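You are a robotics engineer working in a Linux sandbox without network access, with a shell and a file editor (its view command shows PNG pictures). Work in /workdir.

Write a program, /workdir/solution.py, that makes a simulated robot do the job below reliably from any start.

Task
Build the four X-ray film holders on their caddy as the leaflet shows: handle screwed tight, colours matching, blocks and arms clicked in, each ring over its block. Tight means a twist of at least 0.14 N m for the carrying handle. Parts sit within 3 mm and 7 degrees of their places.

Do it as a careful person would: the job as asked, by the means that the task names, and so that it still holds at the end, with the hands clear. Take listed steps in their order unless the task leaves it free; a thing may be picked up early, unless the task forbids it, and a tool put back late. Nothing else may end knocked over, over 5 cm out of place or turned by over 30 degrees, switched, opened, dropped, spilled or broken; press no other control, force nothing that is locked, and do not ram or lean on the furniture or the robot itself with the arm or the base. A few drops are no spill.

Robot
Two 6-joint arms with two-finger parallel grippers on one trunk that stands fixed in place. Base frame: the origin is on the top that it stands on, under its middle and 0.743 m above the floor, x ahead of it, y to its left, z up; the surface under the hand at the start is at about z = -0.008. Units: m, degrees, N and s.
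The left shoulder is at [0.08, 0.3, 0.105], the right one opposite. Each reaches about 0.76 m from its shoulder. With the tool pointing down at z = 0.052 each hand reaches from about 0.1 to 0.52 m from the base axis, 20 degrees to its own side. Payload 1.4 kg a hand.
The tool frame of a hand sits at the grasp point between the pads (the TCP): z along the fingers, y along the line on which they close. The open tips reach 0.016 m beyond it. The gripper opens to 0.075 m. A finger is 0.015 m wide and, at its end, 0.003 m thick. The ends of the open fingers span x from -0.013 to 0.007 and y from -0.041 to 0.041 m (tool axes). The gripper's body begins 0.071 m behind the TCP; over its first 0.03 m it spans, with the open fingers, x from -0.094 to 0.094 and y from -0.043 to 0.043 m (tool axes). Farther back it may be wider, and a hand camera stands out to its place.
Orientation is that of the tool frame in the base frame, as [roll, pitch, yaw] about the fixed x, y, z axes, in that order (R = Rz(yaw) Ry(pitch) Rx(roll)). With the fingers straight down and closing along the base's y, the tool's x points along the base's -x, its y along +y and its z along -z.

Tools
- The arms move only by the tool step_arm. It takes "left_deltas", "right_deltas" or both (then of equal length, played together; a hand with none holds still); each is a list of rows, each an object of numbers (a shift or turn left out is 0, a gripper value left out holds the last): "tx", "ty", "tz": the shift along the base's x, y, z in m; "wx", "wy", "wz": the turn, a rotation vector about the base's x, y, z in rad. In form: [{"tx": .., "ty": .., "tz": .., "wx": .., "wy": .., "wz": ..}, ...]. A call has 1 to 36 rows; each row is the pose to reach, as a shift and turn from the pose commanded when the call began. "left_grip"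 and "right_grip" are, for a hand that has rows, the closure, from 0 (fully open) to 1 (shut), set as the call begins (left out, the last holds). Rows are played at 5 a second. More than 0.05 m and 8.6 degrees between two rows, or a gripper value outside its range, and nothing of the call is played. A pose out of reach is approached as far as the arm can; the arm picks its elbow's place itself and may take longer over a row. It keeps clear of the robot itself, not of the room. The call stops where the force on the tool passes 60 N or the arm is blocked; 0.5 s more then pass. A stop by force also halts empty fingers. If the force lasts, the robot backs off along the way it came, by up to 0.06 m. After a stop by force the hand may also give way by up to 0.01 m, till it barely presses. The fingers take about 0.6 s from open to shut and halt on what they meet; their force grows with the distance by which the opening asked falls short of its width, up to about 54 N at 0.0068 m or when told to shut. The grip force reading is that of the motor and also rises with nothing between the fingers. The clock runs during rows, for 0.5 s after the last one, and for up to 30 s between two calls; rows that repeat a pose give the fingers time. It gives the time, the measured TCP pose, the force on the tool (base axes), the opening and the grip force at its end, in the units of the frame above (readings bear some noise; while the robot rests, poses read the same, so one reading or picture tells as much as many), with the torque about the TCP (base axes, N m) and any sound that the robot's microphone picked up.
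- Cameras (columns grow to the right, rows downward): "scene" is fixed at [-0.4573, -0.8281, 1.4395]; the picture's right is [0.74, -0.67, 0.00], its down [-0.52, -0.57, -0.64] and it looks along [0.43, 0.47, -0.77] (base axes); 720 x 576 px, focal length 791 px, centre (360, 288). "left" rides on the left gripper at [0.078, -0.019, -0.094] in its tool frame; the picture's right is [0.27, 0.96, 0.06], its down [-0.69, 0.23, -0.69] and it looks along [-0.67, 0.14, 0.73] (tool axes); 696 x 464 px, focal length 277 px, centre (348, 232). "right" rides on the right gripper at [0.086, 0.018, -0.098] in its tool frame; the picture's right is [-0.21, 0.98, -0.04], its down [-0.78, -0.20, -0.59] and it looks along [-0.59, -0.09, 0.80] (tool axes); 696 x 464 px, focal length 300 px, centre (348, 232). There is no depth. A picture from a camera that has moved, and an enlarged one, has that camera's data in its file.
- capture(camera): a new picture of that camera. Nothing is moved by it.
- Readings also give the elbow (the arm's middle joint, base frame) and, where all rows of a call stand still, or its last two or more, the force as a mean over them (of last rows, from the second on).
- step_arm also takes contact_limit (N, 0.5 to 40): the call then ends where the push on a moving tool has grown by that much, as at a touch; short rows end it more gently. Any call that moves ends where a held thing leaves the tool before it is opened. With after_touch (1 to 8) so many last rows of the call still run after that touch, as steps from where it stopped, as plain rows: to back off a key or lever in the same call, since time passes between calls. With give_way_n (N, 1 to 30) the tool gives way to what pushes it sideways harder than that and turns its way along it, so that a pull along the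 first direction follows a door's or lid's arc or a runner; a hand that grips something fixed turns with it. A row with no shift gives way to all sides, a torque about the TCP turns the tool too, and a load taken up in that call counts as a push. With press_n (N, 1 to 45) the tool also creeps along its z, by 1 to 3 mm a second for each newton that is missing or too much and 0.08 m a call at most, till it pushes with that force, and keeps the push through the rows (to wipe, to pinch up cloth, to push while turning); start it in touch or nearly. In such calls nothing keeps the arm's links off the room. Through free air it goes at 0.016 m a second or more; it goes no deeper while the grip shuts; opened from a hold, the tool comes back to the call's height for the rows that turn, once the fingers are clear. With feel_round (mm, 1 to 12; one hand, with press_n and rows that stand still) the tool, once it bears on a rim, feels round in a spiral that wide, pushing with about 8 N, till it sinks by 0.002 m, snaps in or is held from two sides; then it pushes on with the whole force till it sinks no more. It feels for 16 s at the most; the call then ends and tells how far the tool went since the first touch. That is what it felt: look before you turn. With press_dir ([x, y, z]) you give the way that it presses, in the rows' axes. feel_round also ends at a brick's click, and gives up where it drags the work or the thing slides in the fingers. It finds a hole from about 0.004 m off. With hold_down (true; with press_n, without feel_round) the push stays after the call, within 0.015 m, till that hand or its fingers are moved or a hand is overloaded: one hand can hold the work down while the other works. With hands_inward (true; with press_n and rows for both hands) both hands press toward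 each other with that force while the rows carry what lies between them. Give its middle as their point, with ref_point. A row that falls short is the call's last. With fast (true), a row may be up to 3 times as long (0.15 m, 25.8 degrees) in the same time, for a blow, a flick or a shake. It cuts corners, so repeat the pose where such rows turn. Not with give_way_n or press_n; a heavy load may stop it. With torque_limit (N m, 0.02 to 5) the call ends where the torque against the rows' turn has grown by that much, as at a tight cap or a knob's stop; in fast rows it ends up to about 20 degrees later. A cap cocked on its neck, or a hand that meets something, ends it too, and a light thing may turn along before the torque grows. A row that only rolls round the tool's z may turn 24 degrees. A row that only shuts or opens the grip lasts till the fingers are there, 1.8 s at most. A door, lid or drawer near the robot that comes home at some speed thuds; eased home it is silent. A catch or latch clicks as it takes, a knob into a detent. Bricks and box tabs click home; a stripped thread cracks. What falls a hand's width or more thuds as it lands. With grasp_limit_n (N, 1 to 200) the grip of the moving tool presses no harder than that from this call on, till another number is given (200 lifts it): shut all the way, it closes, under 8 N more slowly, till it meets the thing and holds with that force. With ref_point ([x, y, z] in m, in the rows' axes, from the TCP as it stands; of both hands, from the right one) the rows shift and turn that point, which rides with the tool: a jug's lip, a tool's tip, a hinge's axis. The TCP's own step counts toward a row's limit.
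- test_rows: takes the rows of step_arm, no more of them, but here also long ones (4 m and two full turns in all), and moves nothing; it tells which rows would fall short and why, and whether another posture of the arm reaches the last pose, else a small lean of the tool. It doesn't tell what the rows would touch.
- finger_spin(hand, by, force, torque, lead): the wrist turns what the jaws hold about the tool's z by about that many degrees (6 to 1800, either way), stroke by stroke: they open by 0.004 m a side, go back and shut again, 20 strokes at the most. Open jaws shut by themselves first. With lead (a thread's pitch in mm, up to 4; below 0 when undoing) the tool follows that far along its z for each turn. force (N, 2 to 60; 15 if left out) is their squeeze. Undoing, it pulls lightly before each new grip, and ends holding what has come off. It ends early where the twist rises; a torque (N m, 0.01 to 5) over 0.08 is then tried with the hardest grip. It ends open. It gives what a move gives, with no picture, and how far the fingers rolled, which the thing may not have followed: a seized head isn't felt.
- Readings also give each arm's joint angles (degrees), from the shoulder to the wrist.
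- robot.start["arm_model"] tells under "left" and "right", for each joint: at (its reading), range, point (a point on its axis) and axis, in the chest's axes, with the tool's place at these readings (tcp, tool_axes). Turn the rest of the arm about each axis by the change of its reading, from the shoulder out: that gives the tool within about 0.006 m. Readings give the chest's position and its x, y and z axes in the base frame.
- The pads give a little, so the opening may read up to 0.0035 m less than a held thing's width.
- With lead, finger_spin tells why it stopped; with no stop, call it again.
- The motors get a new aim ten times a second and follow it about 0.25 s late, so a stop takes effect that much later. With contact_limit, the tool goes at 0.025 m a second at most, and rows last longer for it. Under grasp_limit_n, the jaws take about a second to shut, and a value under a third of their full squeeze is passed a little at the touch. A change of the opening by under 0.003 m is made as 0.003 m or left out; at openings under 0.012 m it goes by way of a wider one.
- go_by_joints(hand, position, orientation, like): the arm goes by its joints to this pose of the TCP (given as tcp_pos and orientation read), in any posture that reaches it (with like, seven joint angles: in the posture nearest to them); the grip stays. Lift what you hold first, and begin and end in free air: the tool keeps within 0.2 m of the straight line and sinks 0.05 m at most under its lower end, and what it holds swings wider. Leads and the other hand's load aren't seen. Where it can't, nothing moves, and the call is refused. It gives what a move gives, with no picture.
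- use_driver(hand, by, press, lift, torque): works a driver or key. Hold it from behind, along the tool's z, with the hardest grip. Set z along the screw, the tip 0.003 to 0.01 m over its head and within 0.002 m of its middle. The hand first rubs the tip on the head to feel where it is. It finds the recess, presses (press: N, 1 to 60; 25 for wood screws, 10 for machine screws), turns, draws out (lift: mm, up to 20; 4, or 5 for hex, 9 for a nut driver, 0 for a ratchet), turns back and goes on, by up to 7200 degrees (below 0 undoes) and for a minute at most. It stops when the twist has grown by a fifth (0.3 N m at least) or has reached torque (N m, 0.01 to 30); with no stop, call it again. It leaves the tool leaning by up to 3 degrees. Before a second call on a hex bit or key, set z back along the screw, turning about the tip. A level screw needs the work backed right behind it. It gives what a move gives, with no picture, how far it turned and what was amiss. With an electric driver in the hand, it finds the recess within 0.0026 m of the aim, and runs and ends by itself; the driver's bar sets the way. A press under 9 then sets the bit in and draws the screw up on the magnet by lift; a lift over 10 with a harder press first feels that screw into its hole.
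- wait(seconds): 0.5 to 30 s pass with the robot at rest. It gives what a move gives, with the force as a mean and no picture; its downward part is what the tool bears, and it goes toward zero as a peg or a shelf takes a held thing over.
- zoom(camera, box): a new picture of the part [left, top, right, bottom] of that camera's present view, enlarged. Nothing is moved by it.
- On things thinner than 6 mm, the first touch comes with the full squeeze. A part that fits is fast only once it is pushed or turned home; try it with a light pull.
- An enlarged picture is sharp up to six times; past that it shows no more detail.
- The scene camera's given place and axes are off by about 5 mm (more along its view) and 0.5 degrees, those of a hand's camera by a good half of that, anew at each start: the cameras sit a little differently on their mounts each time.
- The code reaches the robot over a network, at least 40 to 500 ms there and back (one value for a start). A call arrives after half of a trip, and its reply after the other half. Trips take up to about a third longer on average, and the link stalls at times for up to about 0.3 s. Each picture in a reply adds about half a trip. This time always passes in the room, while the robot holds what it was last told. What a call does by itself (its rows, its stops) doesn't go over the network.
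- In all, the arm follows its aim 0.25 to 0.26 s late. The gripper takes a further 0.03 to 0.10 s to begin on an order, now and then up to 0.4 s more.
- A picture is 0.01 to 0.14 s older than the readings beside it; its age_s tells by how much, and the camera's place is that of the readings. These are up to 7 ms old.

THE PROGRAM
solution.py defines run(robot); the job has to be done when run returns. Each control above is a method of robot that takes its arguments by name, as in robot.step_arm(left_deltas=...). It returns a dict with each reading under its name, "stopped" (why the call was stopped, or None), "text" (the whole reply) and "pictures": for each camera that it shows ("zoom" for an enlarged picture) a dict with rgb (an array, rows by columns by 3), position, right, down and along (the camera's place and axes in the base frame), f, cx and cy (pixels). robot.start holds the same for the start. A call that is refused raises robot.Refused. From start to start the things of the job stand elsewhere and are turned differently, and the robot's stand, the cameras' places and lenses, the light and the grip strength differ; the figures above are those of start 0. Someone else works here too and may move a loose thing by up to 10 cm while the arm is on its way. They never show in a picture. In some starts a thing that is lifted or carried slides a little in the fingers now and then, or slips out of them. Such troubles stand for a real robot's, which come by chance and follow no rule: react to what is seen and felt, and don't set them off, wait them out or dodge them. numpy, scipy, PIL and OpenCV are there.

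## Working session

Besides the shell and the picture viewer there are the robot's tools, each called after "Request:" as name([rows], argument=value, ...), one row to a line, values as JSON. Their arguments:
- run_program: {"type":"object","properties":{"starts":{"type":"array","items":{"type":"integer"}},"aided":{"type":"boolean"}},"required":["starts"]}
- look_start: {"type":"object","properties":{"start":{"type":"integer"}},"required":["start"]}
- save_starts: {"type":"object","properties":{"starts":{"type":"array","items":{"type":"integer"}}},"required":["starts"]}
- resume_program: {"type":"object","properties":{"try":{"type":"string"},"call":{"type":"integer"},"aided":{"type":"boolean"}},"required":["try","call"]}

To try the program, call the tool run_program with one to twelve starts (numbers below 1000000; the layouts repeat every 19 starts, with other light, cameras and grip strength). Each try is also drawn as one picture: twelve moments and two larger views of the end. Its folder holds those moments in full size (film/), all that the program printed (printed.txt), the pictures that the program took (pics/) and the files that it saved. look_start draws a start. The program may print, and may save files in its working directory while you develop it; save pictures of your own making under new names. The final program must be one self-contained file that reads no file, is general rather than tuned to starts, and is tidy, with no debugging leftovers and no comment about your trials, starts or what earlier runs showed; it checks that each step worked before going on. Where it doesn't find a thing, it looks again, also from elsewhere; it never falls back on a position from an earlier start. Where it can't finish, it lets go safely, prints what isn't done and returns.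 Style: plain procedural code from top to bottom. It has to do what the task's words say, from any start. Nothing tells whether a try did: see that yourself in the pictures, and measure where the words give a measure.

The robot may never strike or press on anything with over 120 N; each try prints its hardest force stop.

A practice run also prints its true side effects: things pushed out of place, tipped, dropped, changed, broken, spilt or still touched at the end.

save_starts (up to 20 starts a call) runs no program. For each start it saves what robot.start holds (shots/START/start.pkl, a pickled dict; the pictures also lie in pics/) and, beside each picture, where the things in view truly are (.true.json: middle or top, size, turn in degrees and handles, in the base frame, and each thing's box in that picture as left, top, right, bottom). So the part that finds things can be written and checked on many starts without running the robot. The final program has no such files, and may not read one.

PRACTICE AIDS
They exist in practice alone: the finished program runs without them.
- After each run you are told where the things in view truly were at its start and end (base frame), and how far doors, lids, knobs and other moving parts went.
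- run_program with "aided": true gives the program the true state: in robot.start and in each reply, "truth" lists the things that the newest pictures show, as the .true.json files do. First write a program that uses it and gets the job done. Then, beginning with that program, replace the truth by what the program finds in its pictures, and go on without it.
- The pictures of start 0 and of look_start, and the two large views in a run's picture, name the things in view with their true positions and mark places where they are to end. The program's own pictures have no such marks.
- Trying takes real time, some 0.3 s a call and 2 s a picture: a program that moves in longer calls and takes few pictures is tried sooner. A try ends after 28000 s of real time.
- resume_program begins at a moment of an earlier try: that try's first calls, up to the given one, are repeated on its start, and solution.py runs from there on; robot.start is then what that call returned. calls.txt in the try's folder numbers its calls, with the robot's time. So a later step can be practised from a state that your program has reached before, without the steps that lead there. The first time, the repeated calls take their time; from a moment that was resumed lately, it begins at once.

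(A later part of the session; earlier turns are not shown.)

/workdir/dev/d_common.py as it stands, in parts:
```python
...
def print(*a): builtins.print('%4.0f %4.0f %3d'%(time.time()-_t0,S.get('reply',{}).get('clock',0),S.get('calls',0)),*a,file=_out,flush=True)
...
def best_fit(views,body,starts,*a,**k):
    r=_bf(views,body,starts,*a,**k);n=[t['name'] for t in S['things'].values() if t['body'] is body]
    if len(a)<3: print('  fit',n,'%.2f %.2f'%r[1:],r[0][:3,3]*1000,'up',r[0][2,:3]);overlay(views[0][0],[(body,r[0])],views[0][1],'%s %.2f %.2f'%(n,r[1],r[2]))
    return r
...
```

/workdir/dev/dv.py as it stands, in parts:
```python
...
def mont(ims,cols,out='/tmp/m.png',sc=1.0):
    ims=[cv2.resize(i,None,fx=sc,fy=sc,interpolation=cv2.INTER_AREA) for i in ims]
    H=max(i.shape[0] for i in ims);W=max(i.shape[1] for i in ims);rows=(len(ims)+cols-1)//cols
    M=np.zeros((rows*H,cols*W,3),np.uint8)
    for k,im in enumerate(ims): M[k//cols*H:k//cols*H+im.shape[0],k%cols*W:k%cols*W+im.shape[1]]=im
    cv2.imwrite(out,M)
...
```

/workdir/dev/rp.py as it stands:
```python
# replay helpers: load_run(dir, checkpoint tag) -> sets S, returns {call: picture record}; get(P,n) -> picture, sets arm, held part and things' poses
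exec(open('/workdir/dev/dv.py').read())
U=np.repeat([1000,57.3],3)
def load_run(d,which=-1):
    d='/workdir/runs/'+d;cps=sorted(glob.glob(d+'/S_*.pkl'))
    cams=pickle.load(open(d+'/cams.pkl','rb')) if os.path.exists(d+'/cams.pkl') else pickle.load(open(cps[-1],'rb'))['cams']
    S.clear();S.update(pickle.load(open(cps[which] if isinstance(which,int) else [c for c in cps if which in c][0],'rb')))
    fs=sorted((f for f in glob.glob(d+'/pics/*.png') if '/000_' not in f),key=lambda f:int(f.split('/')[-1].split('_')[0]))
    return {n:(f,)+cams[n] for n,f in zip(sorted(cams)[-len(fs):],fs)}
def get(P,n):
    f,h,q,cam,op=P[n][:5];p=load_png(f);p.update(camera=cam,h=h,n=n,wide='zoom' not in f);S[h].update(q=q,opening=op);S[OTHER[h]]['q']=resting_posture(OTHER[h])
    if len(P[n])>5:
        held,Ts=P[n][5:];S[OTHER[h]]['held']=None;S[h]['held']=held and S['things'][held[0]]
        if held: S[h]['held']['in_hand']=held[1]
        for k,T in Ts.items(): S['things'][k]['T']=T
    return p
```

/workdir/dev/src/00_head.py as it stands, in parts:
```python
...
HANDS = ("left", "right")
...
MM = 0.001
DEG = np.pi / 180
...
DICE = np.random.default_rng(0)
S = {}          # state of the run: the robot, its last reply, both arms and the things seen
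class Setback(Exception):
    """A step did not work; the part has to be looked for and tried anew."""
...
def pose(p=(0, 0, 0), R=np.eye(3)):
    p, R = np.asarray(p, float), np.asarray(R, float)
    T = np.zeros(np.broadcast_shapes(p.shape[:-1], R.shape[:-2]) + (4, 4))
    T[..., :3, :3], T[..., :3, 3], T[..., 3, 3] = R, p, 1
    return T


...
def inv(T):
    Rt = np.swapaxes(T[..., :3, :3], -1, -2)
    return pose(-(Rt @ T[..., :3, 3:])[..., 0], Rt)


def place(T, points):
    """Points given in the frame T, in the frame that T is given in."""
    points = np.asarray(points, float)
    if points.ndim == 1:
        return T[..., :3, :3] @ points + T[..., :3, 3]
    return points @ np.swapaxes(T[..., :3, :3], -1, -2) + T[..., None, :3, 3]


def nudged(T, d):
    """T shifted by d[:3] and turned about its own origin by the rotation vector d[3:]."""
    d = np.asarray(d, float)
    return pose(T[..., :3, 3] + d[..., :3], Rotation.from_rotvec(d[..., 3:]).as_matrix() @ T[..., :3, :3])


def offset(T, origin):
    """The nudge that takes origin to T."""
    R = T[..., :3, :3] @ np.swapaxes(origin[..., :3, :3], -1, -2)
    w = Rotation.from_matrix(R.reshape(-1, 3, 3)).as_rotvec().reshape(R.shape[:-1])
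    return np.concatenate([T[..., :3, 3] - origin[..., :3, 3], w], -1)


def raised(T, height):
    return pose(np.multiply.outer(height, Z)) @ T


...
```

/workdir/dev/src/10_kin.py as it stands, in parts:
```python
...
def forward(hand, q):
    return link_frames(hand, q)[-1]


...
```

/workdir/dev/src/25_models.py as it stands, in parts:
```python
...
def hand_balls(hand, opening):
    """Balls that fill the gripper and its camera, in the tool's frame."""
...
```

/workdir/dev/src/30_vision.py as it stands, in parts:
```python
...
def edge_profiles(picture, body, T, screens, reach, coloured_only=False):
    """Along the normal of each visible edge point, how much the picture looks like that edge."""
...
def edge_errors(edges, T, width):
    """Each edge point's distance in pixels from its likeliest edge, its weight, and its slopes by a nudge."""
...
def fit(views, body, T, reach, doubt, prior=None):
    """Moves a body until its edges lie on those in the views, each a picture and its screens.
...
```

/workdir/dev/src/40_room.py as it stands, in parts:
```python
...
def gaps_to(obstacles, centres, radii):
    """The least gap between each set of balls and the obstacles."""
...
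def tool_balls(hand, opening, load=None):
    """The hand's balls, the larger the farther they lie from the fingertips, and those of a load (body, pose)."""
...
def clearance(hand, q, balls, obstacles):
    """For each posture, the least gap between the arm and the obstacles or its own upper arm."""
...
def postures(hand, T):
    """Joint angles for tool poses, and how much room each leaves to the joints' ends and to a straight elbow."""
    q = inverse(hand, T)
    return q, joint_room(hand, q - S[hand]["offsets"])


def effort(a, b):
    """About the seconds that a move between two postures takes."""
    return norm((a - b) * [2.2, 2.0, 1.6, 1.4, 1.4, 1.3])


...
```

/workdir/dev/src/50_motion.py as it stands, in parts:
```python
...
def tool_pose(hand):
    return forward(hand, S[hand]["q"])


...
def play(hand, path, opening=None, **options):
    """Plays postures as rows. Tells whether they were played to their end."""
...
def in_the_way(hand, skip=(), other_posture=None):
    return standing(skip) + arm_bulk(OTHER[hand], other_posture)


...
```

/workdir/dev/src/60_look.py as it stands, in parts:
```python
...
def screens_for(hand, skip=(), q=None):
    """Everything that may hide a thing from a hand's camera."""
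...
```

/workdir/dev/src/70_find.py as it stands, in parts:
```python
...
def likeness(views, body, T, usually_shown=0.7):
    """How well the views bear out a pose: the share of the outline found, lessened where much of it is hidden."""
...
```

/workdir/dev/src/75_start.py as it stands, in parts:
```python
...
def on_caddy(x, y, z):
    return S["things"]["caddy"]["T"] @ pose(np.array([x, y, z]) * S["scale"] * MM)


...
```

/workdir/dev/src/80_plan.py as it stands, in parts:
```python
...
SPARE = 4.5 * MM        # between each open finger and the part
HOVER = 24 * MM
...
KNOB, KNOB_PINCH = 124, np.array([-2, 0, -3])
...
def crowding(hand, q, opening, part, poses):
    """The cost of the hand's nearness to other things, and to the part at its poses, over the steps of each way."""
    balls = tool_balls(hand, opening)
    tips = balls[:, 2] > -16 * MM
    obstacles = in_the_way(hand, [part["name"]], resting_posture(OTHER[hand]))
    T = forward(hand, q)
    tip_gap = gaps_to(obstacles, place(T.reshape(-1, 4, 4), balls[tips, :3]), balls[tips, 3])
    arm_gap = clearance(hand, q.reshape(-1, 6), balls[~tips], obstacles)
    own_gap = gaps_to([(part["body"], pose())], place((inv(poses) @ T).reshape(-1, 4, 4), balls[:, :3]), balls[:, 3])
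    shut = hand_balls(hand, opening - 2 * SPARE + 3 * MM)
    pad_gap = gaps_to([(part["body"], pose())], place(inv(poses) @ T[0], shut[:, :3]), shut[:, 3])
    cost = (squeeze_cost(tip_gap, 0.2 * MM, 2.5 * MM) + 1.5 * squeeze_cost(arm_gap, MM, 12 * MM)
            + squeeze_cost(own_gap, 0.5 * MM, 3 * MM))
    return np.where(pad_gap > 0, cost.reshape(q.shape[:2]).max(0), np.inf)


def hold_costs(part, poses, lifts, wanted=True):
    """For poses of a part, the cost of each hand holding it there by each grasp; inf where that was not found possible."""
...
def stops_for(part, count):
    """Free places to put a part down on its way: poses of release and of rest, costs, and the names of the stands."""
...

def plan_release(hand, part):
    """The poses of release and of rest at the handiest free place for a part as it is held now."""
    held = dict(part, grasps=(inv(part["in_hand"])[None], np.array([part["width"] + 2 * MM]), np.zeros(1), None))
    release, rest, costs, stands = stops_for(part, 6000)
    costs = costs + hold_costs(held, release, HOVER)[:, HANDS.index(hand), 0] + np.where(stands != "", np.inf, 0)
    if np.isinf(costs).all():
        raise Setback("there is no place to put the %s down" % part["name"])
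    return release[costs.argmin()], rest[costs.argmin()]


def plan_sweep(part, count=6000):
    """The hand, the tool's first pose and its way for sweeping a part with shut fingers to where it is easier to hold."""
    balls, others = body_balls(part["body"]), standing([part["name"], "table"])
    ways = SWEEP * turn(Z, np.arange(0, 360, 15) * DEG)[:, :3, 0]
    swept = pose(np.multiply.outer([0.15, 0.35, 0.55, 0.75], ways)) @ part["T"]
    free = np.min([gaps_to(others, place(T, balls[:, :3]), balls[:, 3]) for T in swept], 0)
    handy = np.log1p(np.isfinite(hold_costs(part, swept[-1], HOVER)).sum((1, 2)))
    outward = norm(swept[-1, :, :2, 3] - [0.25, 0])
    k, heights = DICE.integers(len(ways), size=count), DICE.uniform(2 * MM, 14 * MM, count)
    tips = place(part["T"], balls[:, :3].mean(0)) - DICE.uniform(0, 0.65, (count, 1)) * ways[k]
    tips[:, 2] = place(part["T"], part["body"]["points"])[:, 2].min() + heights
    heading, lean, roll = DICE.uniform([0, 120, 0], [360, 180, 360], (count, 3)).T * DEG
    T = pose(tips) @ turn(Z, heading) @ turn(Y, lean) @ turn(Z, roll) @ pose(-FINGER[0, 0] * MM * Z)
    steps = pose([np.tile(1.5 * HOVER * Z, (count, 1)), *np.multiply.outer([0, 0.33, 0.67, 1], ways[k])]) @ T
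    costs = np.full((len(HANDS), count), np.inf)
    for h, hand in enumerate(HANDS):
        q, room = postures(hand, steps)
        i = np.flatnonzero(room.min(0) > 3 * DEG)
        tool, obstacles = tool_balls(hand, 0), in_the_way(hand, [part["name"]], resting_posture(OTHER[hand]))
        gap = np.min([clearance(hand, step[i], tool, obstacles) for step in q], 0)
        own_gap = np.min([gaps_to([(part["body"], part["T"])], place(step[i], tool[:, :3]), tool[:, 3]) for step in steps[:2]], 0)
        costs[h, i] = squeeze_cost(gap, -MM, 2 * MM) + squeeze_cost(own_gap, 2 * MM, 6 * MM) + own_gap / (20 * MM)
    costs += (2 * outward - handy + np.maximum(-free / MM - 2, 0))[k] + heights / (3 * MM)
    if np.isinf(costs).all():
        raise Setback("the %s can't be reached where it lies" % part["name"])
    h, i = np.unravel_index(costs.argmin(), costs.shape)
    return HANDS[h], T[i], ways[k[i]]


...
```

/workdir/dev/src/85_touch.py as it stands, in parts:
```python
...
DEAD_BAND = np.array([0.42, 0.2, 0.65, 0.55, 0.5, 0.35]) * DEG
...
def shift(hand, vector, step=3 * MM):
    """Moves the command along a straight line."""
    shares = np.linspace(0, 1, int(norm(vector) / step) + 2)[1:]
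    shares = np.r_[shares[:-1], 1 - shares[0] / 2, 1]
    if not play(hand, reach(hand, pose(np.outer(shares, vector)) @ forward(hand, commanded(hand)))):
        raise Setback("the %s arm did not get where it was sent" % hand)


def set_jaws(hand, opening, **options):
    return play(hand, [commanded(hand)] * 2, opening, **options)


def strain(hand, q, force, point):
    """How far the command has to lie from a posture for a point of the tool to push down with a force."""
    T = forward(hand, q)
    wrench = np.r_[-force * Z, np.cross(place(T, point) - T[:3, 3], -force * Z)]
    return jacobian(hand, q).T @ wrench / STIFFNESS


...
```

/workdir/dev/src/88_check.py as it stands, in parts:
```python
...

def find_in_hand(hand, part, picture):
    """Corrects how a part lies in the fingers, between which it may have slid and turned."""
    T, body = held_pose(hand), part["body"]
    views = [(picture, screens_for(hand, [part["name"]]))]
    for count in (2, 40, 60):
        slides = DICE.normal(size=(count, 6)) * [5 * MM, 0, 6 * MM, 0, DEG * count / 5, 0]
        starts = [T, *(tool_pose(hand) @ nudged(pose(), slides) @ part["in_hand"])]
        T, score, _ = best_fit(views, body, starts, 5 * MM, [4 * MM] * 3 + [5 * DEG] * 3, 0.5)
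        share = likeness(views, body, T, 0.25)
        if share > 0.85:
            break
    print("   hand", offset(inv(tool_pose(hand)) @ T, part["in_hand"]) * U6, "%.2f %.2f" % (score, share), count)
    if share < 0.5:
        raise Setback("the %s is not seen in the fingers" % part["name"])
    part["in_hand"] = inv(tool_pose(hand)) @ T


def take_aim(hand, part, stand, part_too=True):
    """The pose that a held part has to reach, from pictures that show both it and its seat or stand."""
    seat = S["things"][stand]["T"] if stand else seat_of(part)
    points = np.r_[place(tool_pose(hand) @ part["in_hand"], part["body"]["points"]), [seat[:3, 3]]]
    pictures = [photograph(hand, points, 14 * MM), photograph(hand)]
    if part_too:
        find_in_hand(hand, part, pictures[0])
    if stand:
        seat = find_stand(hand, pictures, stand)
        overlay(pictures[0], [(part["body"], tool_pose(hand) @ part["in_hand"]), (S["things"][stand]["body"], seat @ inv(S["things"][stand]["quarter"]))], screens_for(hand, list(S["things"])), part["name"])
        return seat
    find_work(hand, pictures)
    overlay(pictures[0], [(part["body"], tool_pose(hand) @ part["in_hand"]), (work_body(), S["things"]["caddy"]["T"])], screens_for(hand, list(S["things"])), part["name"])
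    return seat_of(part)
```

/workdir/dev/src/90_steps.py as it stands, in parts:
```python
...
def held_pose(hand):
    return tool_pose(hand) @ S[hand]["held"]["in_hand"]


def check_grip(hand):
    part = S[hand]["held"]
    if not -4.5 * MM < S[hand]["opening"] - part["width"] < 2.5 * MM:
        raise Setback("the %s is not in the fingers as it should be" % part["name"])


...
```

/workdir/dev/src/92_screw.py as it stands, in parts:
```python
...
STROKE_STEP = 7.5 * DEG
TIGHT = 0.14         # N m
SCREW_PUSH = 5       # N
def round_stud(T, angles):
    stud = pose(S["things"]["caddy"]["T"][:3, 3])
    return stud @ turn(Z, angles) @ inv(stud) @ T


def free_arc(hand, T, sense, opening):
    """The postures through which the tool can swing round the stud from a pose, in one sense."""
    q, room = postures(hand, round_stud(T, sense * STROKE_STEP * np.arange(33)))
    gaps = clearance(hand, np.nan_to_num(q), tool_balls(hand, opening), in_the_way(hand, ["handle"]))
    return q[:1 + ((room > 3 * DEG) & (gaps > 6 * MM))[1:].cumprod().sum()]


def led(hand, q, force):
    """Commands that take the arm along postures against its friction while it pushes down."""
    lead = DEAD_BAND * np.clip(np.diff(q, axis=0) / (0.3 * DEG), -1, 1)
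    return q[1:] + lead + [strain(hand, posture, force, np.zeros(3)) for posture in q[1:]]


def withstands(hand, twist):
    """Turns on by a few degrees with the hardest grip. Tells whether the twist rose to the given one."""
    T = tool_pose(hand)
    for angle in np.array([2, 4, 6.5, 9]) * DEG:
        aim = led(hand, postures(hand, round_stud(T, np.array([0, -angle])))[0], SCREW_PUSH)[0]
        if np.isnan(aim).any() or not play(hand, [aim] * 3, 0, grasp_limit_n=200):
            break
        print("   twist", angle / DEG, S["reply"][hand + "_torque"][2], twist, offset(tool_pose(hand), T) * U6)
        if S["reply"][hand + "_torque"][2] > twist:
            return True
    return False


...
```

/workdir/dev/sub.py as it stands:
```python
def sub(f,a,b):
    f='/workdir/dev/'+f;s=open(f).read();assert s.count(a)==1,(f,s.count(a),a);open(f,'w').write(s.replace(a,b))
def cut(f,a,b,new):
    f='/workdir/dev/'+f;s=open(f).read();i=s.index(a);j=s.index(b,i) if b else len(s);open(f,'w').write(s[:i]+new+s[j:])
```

```bash
cd /workdir/dev; for s in 0 1 2 6 8; do echo "== $s"; grep -E " work " ../runs/028_start$s/log.txt | head -5 | cut -c11-140 | tr -s ' '; done; ls ../runs/028_start2 | grep -v S_; ./lg 028_start2 145 176 | cut -c1-200; awk '/^== 150/,/^== 152/' ../runs/028_start2/texts.txt
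```

```text
== 0
 93 work [-0.29 0.12 0.52 -0. -0.04 -0.15] 0.99
 98 work [ 0.03 -0.07 0.11 -0.01 -0.01 0.11] 0.99
168 work [-1.28 -1.31 0.07 0. -0. -0.28] 1.00
178 work [ 2.09 1.39 -0.12 0.11 0. 0.32] 0.92
181 work [-0.32 -0.2 0.03 0.1 0.06 -0.03] 0.87
== 1
 78 work [ 0.04 -0.5 0.27 -0.03 0.01 -0.07] 0.98
 82 work [ 0.2 0.43 0.41 -0.03 0.04 0.07] 0.99
152 work [-0.22 -0.76 -0.04 -0.01 0.01 -0.23] 0.97
163 work [0.35 1.24 0.25 0.01 0.01 0.2 ] 0.98
167 work [ 0.56 -0.34 -0.17 -0.04 -0.03 -0.1 ] 0.95
== 2
 98 work [ 0.32 -0.42 0.19 -0.02 0. -0.08] 0.99
102 work [-0.01 0.26 0.35 -0.03 -0.02 0. ] 0.98
187 work [ 0.42 -0.31 0.06 0.03 -0.02 0.09] 0.95
191 work [ 0.27 -0.33 -0.03 -0.02 -0.01 -0.1 ] 0.96
209 work [-2.08 1.02 -0.24 0.04 0.05 -0.15] 0.96
== 6
 80 work [-0.2 0.27 0.41 -0.01 -0.01 -0.01] 0.99
 83 work [ 0.13 -0.31 0.51 -0.02 -0.02 -0.09] 0.98
157 work [ 0.37 0.63 0.31 -0. -0.05 -0.57] 0.95
161 work [-0.14 -0.09 0.28 -0.06 -0.08 -0.07] 0.95
183 work [ 0.22 1.84 -1.37 -0.06 -0.05 0.09] 0.95
== 8
 97 work [-1.57 1.01 -1.26 0.06 0.05 0.09] 0.99
103 work [ 0.13 0.14 -1.34 0.07 0.06 -0.02] 0.99
141 work [ 0.29 -0.36 -1.04 0.03 0.03 0.27] 0.99
168 work [ 0. 0.65 -1.95 0.23 -0.02 -0.11] 0.93
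171 work [ 0.08 -0.14 -2.09 0.24 -0.05 0.03] 0.96
calls.txt
cams.pkl
film
film.png
log.txt
ov
pics
printed.txt
rec.pkl
solution.py
texts.txt
145 stroke 24 24 1560 0.12 [-5.3, 2.5, 1.1] 0.0269
150 !! {'stopped': 'stopped in row 3 (left hand): the torque grew by the amount asked; the commanded pose is now the 
151 sync left
151 stroke 0 24 1560 -0.04 [0.3, -0.5, 1.0] 0.0269
152 twist 2.0 0.09 0.3320000000000001 [-0.04 -0.17 -0.39 0.12 0.12 -1.42]
153 twist 4.0 0.18 0.3320000000000001 [-0.27 -0.33 -0.49 0.16 0.26 -2.99]
154 twist 6.5 0.19 0.3320000000000001 [-0.42 0.15 -0.64 0.07 0.23 -5.83]
155 twist 9.0 0.2 0.3320000000000001 [-0.35 -0.1 -0.71 0.06 0.31 -8.05]
156 SETBACK the handle did not get tight
159 fit ['handle'] 0.84 0.00 [360.77 134.83 20.78] up [ 0. -0. 1.]
161 fit ['handle'] 0.84 0.00 [363.73 136.55 17.41] up [ 0. -0. 1.]
163 fit ['handle'] 0.87 0.00 [361.43 136.32 19.44] up [0. 0. 1.]
163 seen [-2.75 -0.56 0.78 0.12 -0.22 4.93] open 36.8 36.8
164 line [0.09 0.34 1.67] [-0.56 0.22 0.65 -0.53 0.62 0.52] [ 1.13 0.41 -4.56 4.14 -1.71 -1.67]
165 down [-0.56 -0.02 -3.53 0.02 0. 0. ]
166 shut [-0.67 -0. -3.42 0.04 -0.02 0.01] open 26.2 27.8
168 !! {'stopped': 'stopped in row 3 (left hand): the torque grew by the amount asked; the commanded pose is now the 
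169 sync left
169 stroke 1 16 7 -0.03 [-0.1, -0.8, 0.6] 0.0267
170 twist 2.0 0.19 0.3520000000000001 [-0.37 0.14 -0.61 0.02 0.04 -1.11]
171 twist 4.0 0.19 0.3520000000000001 [ 0.08 0.89 -0.9 -0.01 0.07 -2.94]
172 twist 6.5 0.53 0.3520000000000001 [ 0.12 1.12 -0.96 -0.03 0.07 -4.08]
172 tight 7 0.1 0.53
175 green block
175 plan left w20 lean -1>+0 SEAT [0.0 0.0|0.0 0.0]
== 150
clock: 323.8
left_tcp_pos: [0.3587, 0.136, 0.1429]
left_orientation: [179.7, 13.5, -120.6]
left_wrist_force: [-1.1, 0.3, 0.1]
left_torque: [0.0, -0.02, -0.16]
left_opening: 0.0269
left_grasp_force: 36.5
left_joint angles: [28.1, 15.6, 0.0, 81.5, 82.7, 103.5, 87.5]
left_elbow: [0.1402, 0.2571, 0.359]
right_tcp_pos: [0.3705, -0.395, 0.2864]
right_orientation: [-179.9, 41.7, 164.7]
right_wrist_force: [-0.5, -0.4, -0.3]
right_torque: [0.0, -0.01, 0.0]
right_opening: 0.075
right_grasp_force: 0.1
right_joint angles: [-17.5, -8.5, 0.0, 81.6, 65.3, 88.6, -1.6]
right_elbow: [0.0419, -0.294, 0.3663]
left joints allow a turn about the tool's z of: [220.0, -20.0]
chest position: [0.0001, 0.0001, 0.1051]
chest axes: [[1.0, 0.0, 0.0], [0.0, 1.0, 0.0], [0.0, 0.0, 1.0]]
stopped in row 3 (left hand): the torque grew by the amount asked; the commanded pose is now the measured one
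== 152
```

```bash
cd /workdir/dev; ./show 2 0.8 028_start7 94 101 && python3 - <<'EOF'
import cv2
print(cv2.imread('/tmp/m.png').shape)
EOF
grep -n -E "capture|zoom" ../runs/028_start7/calls.txt | awk '{print $1,$2}' | sed -n 55,70p | tr '\n' ';'
```

```text
(371, 1114, 3)
101:101 188.8;107:107 198.9;109:109 201.3;111:111 203.2;113:113 206.3;115:115 209.2;117:117 212.4;119:119 216.6;122:122 228.1;124:124 232.4;126:126 235.0;128:128 242.9;130:130 247.0;132:132 250.8;135:135 261.0;137:137 264.8;
```

```bash
cd /workdir/dev; ./show 2 0.8 028_start7 93 93r 100 119r; cat dv.py | head -60
```

```text
import glob,json,pickle,time,sys,os
for f in sorted(glob.glob('/workdir/dev/src/*.py')): exec(compile(open(f).read(),f,'exec'))
np.set_printoptions(precision=2,suppress=True,linewidth=200)
def load_png(f):
    j=json.load(open(f[:-4]+'.json'));j['rgb']=cv2.imread(f)[:,:,::-1].copy();return shot_pic(j)
def shot_pic(j,T=None):
    if T is None:
        R=Rotation.from_matrix(np.array([j['right'],j['down'],j['along']]).T).as_matrix();T=pose(j['position'],R)
    p=prepared(j,T);p['rgb']=j['rgb'];return p
def draw(pic,items,screens=[],im=None):
    im=pic['rgb'][:,:,::-1].copy() if im is None else im
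    for body,T in items:
        i,o,c=outline(pic,body,T,screens,2000)
        for u in project(pic,place(T,body['at'][i]))[0]: cv2.circle(im,(int(u[0]*8),int(u[1]*8)),8,(255,0,255),-1,cv2.LINE_AA,3)
    return im
def mont(ims,cols,out='/tmp/m.png',sc=1.0):
    ims=[cv2.resize(i,None,fx=sc,fy=sc,interpolation=cv2.INTER_AREA) for i in ims]
    H=max(i.shape[0] for i in ims);W=max(i.shape[1] for i in ims);rows=(len(ims)+cols-1)//cols
    M=np.zeros((rows*H,cols*W,3),np.uint8)
    for k,im in enumerate(ims): M[k//cols*H:k//cols*H+im.shape[0],k%cols*W:k%cols*W+im.shape[1]]=im
    cv2.imwrite(out,M)
def label(im,t):
    cv2.putText(im,t,(4,16),0,0.55,(0,0,0),3,cv2.LINE_AA);cv2.putText(im,t,(4,16),0,0.55,(0,255,255),1,cv2.LINE_AA);return im
def truth(start):
    d={}
    for c in ('scene','left','right'):
        for t in json.load(open(f'/workdir/shots/{start}/pics/000_{c}.true.json'))['things']: d[t['name']]=t
    return d
def fit_dims(build,par,free,obs,rounds=5,reach=1.2e-3,soft=3.0):
    """obs: list of dict(key,views,T,scale); build(par,key)->solids. Edge points follow the two nearest collinear corners."""
    for it in range(rounds):
        n=len(free);Hs=np.eye(n)/soft**2;gs=np.zeros(n);res=[];cache={}
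        for o in obs:
            k=(o['key'],o['scale'])
            if k not in cache:
                sol=build(par,o['key']);b=shape(sol,o['scale'])
                dc=np.array([(np.concatenate([np.asarray(p,float) for _,p in build({**par,f:par[f]+1e-3},o['key'])])*o['scale']*MM-b['points'])/1e-3 for f in free])
                D={};st=np.cumsum([0]+[len(c) for c in b['corners']])
                for P,t,w in zip(b['at'],b['along'],b['owner']):
                    c=b['corners'][w]-P;al=c@t;on=norm(np.cross(c,t))<1e-6
                    ia=np.argmin(np.where(on&(al>0),al,9));ib=np.argmin(np.where(on&(al<0),-al,9));u=-al[ib]/(al[ia]-al[ib])
                    D[P.tobytes()]=dc[:,st[w]+ia]*u+dc[:,st[w]+ib]*(1-u)
                cache[k]=b,D
            b,D=cache[k];o['body']=b
            doubt=o.get('doubt',[.02]*3+[.3]*3)
            o['T'],o['q'],_=fit(o['views'],b,o['T'],reach*(2 if it<2 else 1),doubt,o.get('prior'))
            A=[];r=[];W=[]
            for pic,scr in o['views']:
                e=edge_profiles(pic,b,o['T'],scr,reach*(2.5 if it<2 else 1))
                if not e: continue
                gap,w,sl=edge_errors(e,o['T'],max(1.5,e['half']*(0.6 if it<rounds-2 else 0.3)))
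                d=np.array([D[P.tobytes()] for P in e['points']])
                A.append(np.c_[sl,np.einsum('nc,nkc->nk',sl[:,:3]@o['T'][:3,:3],d)]);r.append(gap);W.append(w)
            A=np.concatenate(A);r=np.concatenate(r);W=np.concatenate(W);res.append(np.sqrt((W*r*r).sum()/W.sum()))
            H=A.T@(A*W[:,None]);g=A.T@(r*W);K=np.diag(1/np.array(doubt)**2);H[:6,:6]+=K
            if 'prior' in o: g[:6]-=K@offset(o['T'],o['prior'])
            Hi=np.linalg.inv(H[:6,:6]);Hs+=H[6:,6:]-H[6:,:6]@Hi@H[:6,6:];gs+=g[6:]-H[6:,:6]@Hi@g[:6]
        d=np.linalg.solve(Hs,gs)
        for f,x in zip(free,d): par[f]+=x
    sd=np.sqrt(np.diag(np.linalg.inv(Hs)))
```

View /tmp/m.png

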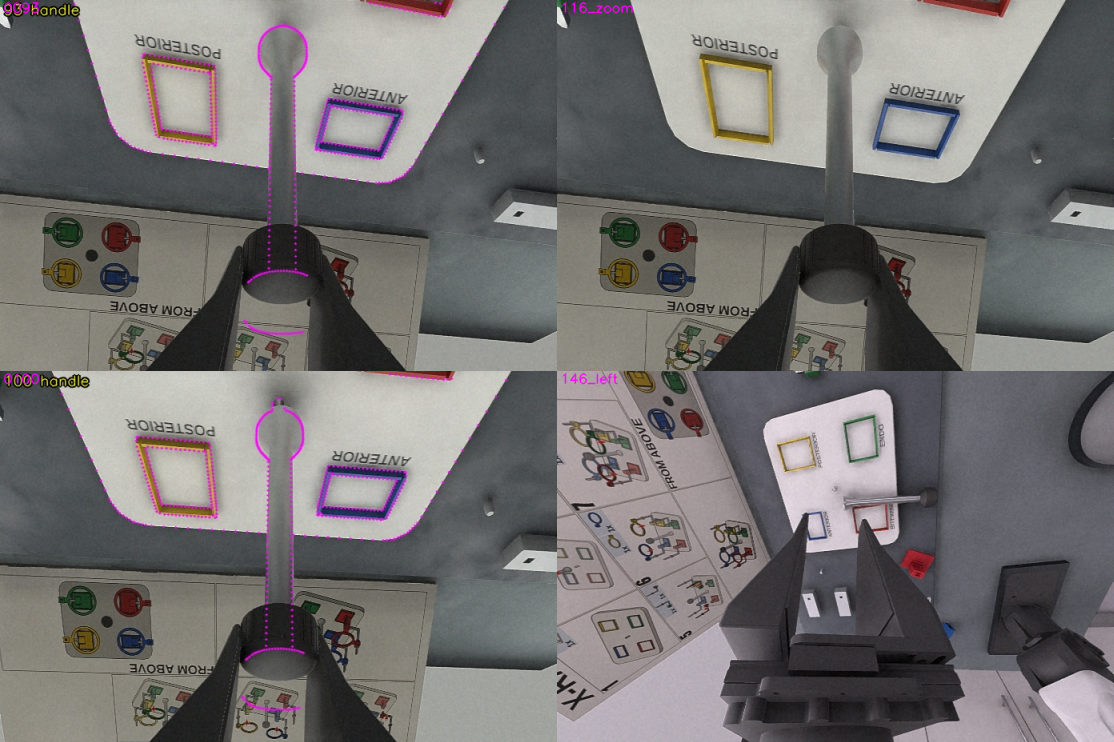

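```bash
cd /workdir/dev; cat > t1.py <<'EOF'
exec(open('rp.py').read())
P=load_run('028_start7','stock')
p=get(P,93);h=p['h'];part=S[h]['held'];body=part['body']
print(sorted(P)[-5:], part['name'])
views=[(p,screens_for(h,['handle']))]
T0=held_pose(h)
T,sh,_=fit(views,body,T0,5*MM,[4*MM]*3+[5*DEG]*3)
print(offset(T,T0)*U,sh,likeness(views,body,T,0.25),likeness(views,body,T0,0.25))
e=edge_profiles(p,body,T,views[0][1],MM)
w=edge_errors(e,T,max(1.5,0.4*MM/e['grain']))[1]
im=p['rgb'][:,:,::-1].copy()
for u,x,c in zip(e['pixels'],w,e['crease']): cv2.circle(im,(int(u[0]),int(u[1])),1,(255,0,0) if c else (0,255,0) if x>0.15 else (0,0,255),-1)
print(len(w),[(k,(e['owner']==k).sum(),(w[e['owner']==k]>0.15).mean()) for k in set(e['owner'])])
mont([im],1)
EOF
python3 t1.py
```

```text
[319, 321, 323, 325, 327] handle
[-3.66 -2.51 -2.17 -1.89  5.55  0.17] 0.635 0.595 0.32620320855614976
200 [(np.int64(0), np.int64(80), np.float64(0.3)), (np.int64(1), np.int64(70), np.float64(0.7428571428571429)), (np.int64(2), np.int64(50), np.float64(0.86))]
```

View /tmp/m.png

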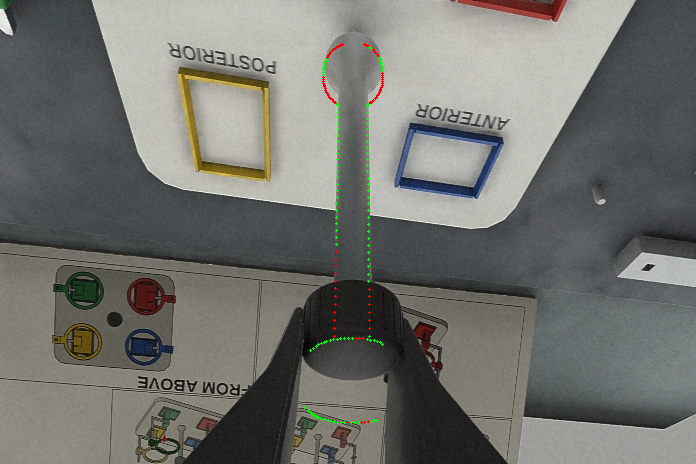

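```bash
cd /workdir/dev; cat > t1.py <<'EOF'
exec(open('rp.py').read())
P=load_run('028_start7','stock')
p=get(P,93);h=p['h'];part=S[h]['held'];body=part['body']
views=[(p,screens_for(h,['handle']))]
T0=held_pose(h);res=[];t=time.time()
for x in np.arange(-12,13,4):
  for z in np.arange(-12,13,4):
    T1=tool_pose(h)@pose([x*MM,0,z*MM])@part['in_hand']
    T,sh,_=fit(views,body,T1,4*MM,[4*MM]*3+[5*DEG]*3)
    res.append((likeness(views,body,T,0.5),x,z,offset(T,T0)*U))
res.sort(key=lambda r:-r[0])
for r in res[:8]: print(r)
print(time.time()-t)
EOF
python3 t1.py; grep -h " hand \[" ../runs/02[2-8]_*/log.txt | tr -s ' ' | sed 's/\[ */[/; s/ *\]/]/' | awk '{x=substr($5,2);if(x*x+$7*$7>16)print}' | cut -d' ' -f3- | head -40; grep -h " hand \[" ../runs/02[2-8]_*/log.txt | wc -l
```

```text
(np.float64(0.9852941176470589), np.int64(4), np.int64(12), array([ -1.24,  -2.53, -12.34,  -1.11,  -0.71,   0.05]))
(np.float64(0.9852941176470589), np.int64(8), np.int64(4), array([ -1.31,  -2.54, -12.24,  -1.11,  -0.74,   0.1 ]))
(np.float64(0.9852941176470589), np.int64(8), np.int64(8), array([ -1.28,  -2.53, -12.29,  -1.11,  -0.72,   0.18]))
(np.float64(0.9852216748768473), np.int64(8), np.int64(12), array([ -1.25,  -2.53, -12.34,  -1.11,  -0.7 ,   0.61]))
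(np.float64(0.775), np.int64(4), np.int64(4), array([-4.27, -2.69, -6.98, -1.47,  4.33,  2.  ]))
(np.float64(0.7357512953367875), np.int64(8), np.int64(0), array([-5.74, -2.82, -4.21, -1.07,  1.75,  7.99]))
(np.float64(0.7268041237113402), np.int64(4), np.int64(8), array([ -1.75,  -2.57, -11.58,  -1.32,   1.77,   0.29]))
(np.float64(0.705), np.int64(4), np.int64(0), array([-5.11, -2.61, -5.16, -1.37,  3.87,  0.59]))
1.297705888748169
478 253 hand [10.99 -0.26 -0.41 -0.31 21.6 -0.03] 0.09
476 220 hand [-2.66 0.11 4.84 2.54 -1.1 1.2] 0.40
480 223 hand [2.76 -0.12 -4.95 -2.64 0.88 -1.17] 0.55
709 330 hand [-3.89 -0.06 8.86 0.77 10.93 0.37] 0.50
346 hand [-1.85 0.17 4.81 3.46 7.87 1.6] 0.49
136 78 hand [8.01 -1.35 0.03 0.47 5.29 -0.06] 0.46
379 hand [21.72 0.6 19.05 -1.35 32.43 0.35] 0.98 0.98 60
393 hand [-1.76 1.41 3.95 -0.68 3.83 -0.08] 0.93 1.00 2
445 hand [-2.86 -0.41 2.84 0.62 0. 0.35] 0.93 0.93 2
499 hand [-0.39 3.78 6.72 -4.42 -1.21 0.76] 0.99 0.99 2
678 hand [-5.9 3.12 2.98 -0.55 -15.99 0.65] 0.16 0.32 60
761 387 hand [-0.46 -1.08 5.21 1.98 12.28 3.5] 0.74 0.74 60
170 94 hand [7.04 -3.01 2.12 1.06 8.71 -3.63] 0.84 0.84 60
434
```

```bash
cd /workdir/dev; python3 - <<'EOF'
from sub import *
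cut('src/92_screw.py','def free_arc','def led','''def free_arc(hand, T, step, count=32):
    """The postures through which the open hand can swing round the stud from a pose, in so many steps at most."""
    q, room = postures(hand, round_stud(T, step * np.arange(count + 1)))
    balls = tool_balls(hand, S[hand]["held"]["width"] + 2 * KNOB_SPARE)
    gaps = clearance(hand, np.nan_to_num(q), balls, in_the_way(hand, ["handle"]))
    return q[:1 + ((room > 3 * DEG) & (gaps > 6 * MM))[1:].cumprod().sum()]


''')
cut('src/92_screw.py','def withstands',None,'''def creep(hand, opening, count, limit=np.inf):
    """Turns on in small steps, until the twist passes the limit. Returns the twists that were read."""
    twists = []
    set_jaws(hand, opening, grasp_limit_n=200)
    for aim in led(hand, free_arc(hand, tool_pose(hand), -2 * DEG, count), 0 if opening else SCREW_PUSH):
        if max(twists, default=0) > limit or not play(hand, [aim] * 3):
            break
        twists.append(S["reply"][hand + "_torque"][2])
    print("   twist", twists, limit)
    return np.array(twists)


def is_tight(hand, wide):
    """Tells whether the handle withstands well over the twist asked for, beyond the friction of the empty wrist."""
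    play(hand, [S[hand]["q"]] * 2)
    friction = creep(hand, wide, 3).max(initial=0.15)
    twists = creep(hand, 0, 16, friction + 1.8 * TIGHT) - friction
    return (twists > 1.8 * TIGHT).any() or (twists > 1.1 * TIGHT).sum() > 5


def screw_tight(hand, part):
    """Turns the handle on stroke by stroke, until it is tight."""
    T, wide, turned = tool_pose(hand), part["width"] + 2 * KNOB_SPARE, 0.0
    for _ in range(36):
        set_jaws(hand, 0, grasp_limit_n=36)
        check_grip(hand)
        q = free_arc(hand, T, -STROKE_STEP)
        ran_free = len(q) < 2 or play(hand, led(hand, q, SCREW_PUSH), torque_limit=1.2 * TIGHT)
        print("   stroke", effort(q, S[hand]["q"]).argmin(), len(q) - 1, round(turned / DEG), S["reply"][hand + "_torque"][2], S["reply"][hand + "_wrist_force"], S[hand]["opening"])
        if (not ran_free or S["reply"][hand + "_torque"][2] > 1.4 * TIGHT) and is_tight(hand, wide):
            print("   tight", round(turned / DEG), S["reply"][hand + "_torque"][2])
            return
        steps = effort(q, S[hand]["q"]).argmin()
        turned += steps * STROKE_STEP
        if turned > 2600 * DEG:
            break
        play(hand, [S[hand]["q"]] * 2, wide)
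        T = pose(place(on_caddy(0, 0, KNOB), 1.5 * MM * Z), forward(hand, q[steps])[:3, :3]) @ pose(-KNOB_PINCH * MM)
        q = free_arc(hand, T, STROKE_STEP)
        play(hand, [q[0], *led(hand, q, 0)])
        T = forward(hand, q[-1])
        if abs(T[2, 3] - tool_pose(hand)[2, 3]) > 2 * MM:
            shift(hand, (T[2, 3] - tool_pose(hand)[2, 3]) * Z)
    raise Setback("the handle did not get tight")


''')
sub('src/92_screw.py','''    lead = DEAD_BAND * np.clip(np.diff(q, axis=0) / (0.3 * DEG), -1, 1)
    return q[1:] + lead + [strain(hand, posture, force, np.zeros(3)) for posture in q[1:]]
''','''    leads = DEAD_BAND * np.clip(np.diff(q, axis=0) / (0.3 * DEG), -1, 1)
    return [posture + lead + strain(hand, posture, force, np.zeros(3)) for posture, lead in zip(q[1:], leads)]
''')
sub('src/92_screw.py','TIGHT = 0.14 ','KNOB_SPARE = 8 * MM\nTIGHT = 0.14 ')
cut('src/88_check.py','def find_in_hand','def take_aim','''def find_in_hand(hand, part, picture):
    """Corrects how a part lies in the fingers, between which it may have slid and turned. Tells whether it was seen."""
    T, body = held_pose(hand), part["body"]
    views = [(picture, screens_for(hand, [part["name"]]))]
    sunk = inv(tool_pose(hand)) @ raised(T, -np.arange(0, 18, 3.5) * MM)
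    starts = tool_pose(hand) @ sunk
    for swing in (6 * DEG, 20 * DEG, 0):
        T, score, _ = best_fit(views, body, starts, 5 * MM, [4 * MM] * 3 + [5 * DEG] * 3, 0.5)
        share = likeness(views, body, T, 0.25)
        if share > 0.88:
            break
        slides = DICE.normal(size=(80, 6)) * [3 * MM, 0, 3 * MM, 0, swing, 0]
        starts = [T, *(tool_pose(hand) @ nudged(pose(), slides) @ sunk[DICE.integers(4, size=80)])]
    print("   hand", offset(inv(tool_pose(hand)) @ T, part["in_hand"]) * U6, "%.2f %.2f" % (score, share), round(swing / DEG))
    if share > 0.5:
        part["in_hand"] = inv(tool_pose(hand)) @ T
    return share > 0.5


''')
sub('src/88_check.py','''    if part_too:
        find_in_hand(hand, part, pictures[0])
''','''    if part_too and not find_in_hand(hand, part, pictures[0]):
        raise Setback("the %s is not seen in the fingers" % part["name"])
''')
sub('src/80_plan.py','''    own_gap = gaps_to([(part["body"], pose())], place((inv(poses) @ T).reshape(-1, 4, 4), balls[:, :3]), balls[:, 3])
    shut = hand_balls(hand, opening - 2 * SPARE + 3 * MM)
    pad_gap = gaps_to([(part["body"], pose())], place(inv(poses) @ T[0], shut[:, :3]), shut[:, 3])
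''','''    own = [] if part["T"] is None else [(part["body"], pose())]
    own_gap = gaps_to(own, place((inv(poses) @ T).reshape(-1, 4, 4), balls[:, :3]), balls[:, 3])
    shut = hand_balls(hand, opening - 2 * SPARE + 3 * MM)
    pad_gap = gaps_to(own, place(inv(poses) @ T[0], shut[:, :3]), shut[:, 3])
''')
cut('src/80_plan.py','def plan_release','def plan_sweep','''def plan_release(hand, part):
    """The poses of release and of rest at the handiest free place for a part as it is held now."""
    steady = dict(part, grasps=(inv(part["in_hand"])[None], np.array([part["width"] + 2 * MM]), np.zeros(1), None))
    anyhow = dict(steady, lying=pose(R=held_pose(hand)[None, :3, :3]), sways=np.array([DEG]))
    for held in (steady, anyhow):
        release, rest, costs, stands = stops_for(held, 6000)
        costs = costs + hold_costs(held, release, HOVER)[:, HANDS.index(hand), 0] + np.where(stands != "", np.inf, 0)
        if np.isfinite(costs).any():
            return release[costs.argmin()], rest[costs.argmin()]
    raise Setback("there is no place to put the %s down" % part["name"])


''')
EOF
cat stats.py; python3 stats.py 024 028 2>&1 | head -60
```

```text
import re,glob,sys,collections,numpy as np
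D=collections.defaultdict(list);low=[]
for f in sorted(sum((glob.glob('/workdir/runs/%s*/log.txt'%a) for a in sys.argv[1:]),[])):
    kind=None;L=open(f).read().split('\n');run=f.split('/')[-2]
    for i,l in enumerate(L):
        m=re.match(r' *\d+ +\d+ +(\d+) +(.*)',l)
        if not m: continue
        n,t=m.groups();v=[float(x) for x in re.findall(r'-?\d+\.\d*|-?\d+',t)]
        if re.fullmatch(r'handle|\w+ (block|arm|ring)',t): kind=t.split()[-1];name=t
        if t.startswith('plan'): to='stand' if 'stand' in t else ''
        if t.startswith('in ['): D['in '+kind+to].append(v[2])
        if t.startswith('low [') and ' low ' not in L[i+1]+L[i+2]: D['low '+kind+to].append(v[2])
        if t.startswith('hand [') and len(v)>7:
            D['hand '+kind].append(v[7])
            if v[7]<.8: low.append('%s:%s:hand:%s:%.2f'%(run,n,name,v[7]))
        if t.startswith('work ['):
            D['work'].append(v[6])
            if v[6]<.72: low.append('%s:%s:work:%.2f'%(run,n,v[6]))
        if t.startswith('stand ['): D['stand'].append(v[6])
        if t.startswith('seen ['):
            D['seen z'].append(v[2]);s=re.search(r"\] (\d\.\d\d)",L[i-1])
            if s:
                D['look '+kind].append(float(s[1]))
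                if float(s[1])<.78: low.append('%s:%s:look:%s:%s'%(run,n,name,s[1]))
        if t.startswith('shut ['): D['shut z '+kind].append(v[2])
for k in sorted(D): v=np.sort(D[k]);print(k,len(v),v[:4],'med',np.median(v).round(2),v[-5:])
print(' | '.join(low))
hand arm 196 [0.73 0.74 0.75 0.77] med 0.96 [1. 1. 1. 1. 1.]
hand block 73 [0.83 0.9  0.91 0.91] med 0.99 [1. 1. 1. 1. 1.]
hand handle 13 [0.84 0.94 0.95 0.96] med 0.97 [0.98 0.98 0.99 0.99 0.99]
hand ring 86 [0.27 0.32 0.58 0.58] med 0.96 [1. 1. 1. 1. 1.]
in arm 35 [-1.15 -1.01 -0.51 -0.13] med 0.86 [2.62 2.73 4.67 4.84 7.72]
in armstand 35 [-0.71 -0.6  -0.44 -0.42] med 0.8 [ 2.33  3.1   5.06 10.89 12.48]
in block 45 [-1.24  0.01  0.12  0.14] med 1.02 [ 2.36  3.08  3.36  7.44 12.16]
in handle 12 [2.56 3.35 3.37 3.45] med 3.74 [ 3.95  4.15  4.33  4.72 11.03]
in ring 30 [24.57 24.95 24.99 25.58] med 27.89 [29.21 29.41 29.91 29.99 41.35]
look arm 87 [0.78 0.81 0.81 0.82] med 0.93 [0.99 0.99 1.   1.   1.  ]
look block 73 [0.56 0.67 0.84 0.89] med 0.99 [1. 1. 1. 1. 1.]
look handle 14 [0.66 0.78 0.81 0.81] med 0.87 [0.89 0.89 0.92 0.93 0.95]
look ring 37 [0.55 0.67 0.81 0.89] med 0.98 [0.99 1.   1.   1.   1.  ]
low arm 6 [-1.44  0.04  1.31  1.43] med 1.37 [0.04 1.31 1.43 2.09 2.56]
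low armstand 3 [-0.59  0.1   1.29] med 0.1 [-0.59  0.1   1.29]
low block 5 [1.02 1.13 1.44 1.46] med 1.44 [1.02 1.13 1.44 1.46 1.48]
low ring 30 [-0.34 -0.31 -0.07  0.02] med 0.56 [ 0.96  1.12  1.21  1.3  34.88]
seen z 211 [-10.81  -6.7   -5.82  -3.42] med 1.09 [4.37 4.51 4.59 4.91 6.79]
shut z arm 87 [-10.81  -7.49  -2.81  -2.41] med 0.53 [3.21 3.24 3.45 3.47 3.58]
shut z block 65 [-2.35 -2.22 -1.92 -1.76] med -0.31 [1.85 2.07 2.17 2.21 2.58]
shut z handle 14 [-3.42 -2.12 -1.66 -1.41] med -0.76 [-0.18 -0.09  0.23  0.26  0.54]
shut z ring 37 [-1.39 -1.28 -0.95 -0.51] med 0.72 [1.73 1.98 2.1  2.14 2.65]
stand 88 [0. 0. 0. 0.] med 1.0 [1. 1. 1. 1. 1.]
work 337 [0.13 0.14 0.16 0.16] med 0.9 [0.99 0.99 0.99 0.99 1.  ]
024_start1:235:work:0.13 | 024_start1:283:work:0.14 | 024_start1:331:work:0.16 | 024_start1:380:work:0.21 | 024_start1:415:work:0.16 | 024_start17:522:work:0.71 | 024_start17:529:work:0.69 | 024_start17:648:hand:blue ring:0.74 | 024_start2:425:hand:blue arm:0.73 | 024_start2:429:hand:blue arm:0.77 | 024_start4:437:work:0.67 | 024_start4:442:work:0.71 | 024_start4:449:work:0.69 | 024_start4:454:work:0.71 | 024_start4:528:work:0.70 | 024_start4:615:hand:green ring:0.77 | 028_start0:191:look:red block:0.67 | 028_start0:399:work:0.70 | 028_start0:403:work:0.70 | 028_start0:551:hand:blue ring:0.79 | 028_start0:558:hand:blue ring:0.78 | 028_start0:602:work:0.70 | 028_start0:606:work:0.68 | 028_start1:574:look:yellow ring:0.55 | 028_start1:669:look:red ring:0.67 | 028_start1:678:hand:red ring:0.32 | 028_start1:681:hand:red ring:0.27 | 028_start2:387:hand:blue arm:0.74 | 028_start2:393:hand:blue arm:0.75 | 028_start6:320:look:blue block:0.56 | 028_start6:638:work:0.56 | 028_start8:89:look:handle:0.66 | 028_start8:642:hand:green ring:0.59 | 028_start8:646:hand:green ring:0.58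 | 028_start8:651:hand:green ring:0.61 | 028_start8:655:hand:green ring:0.58
```

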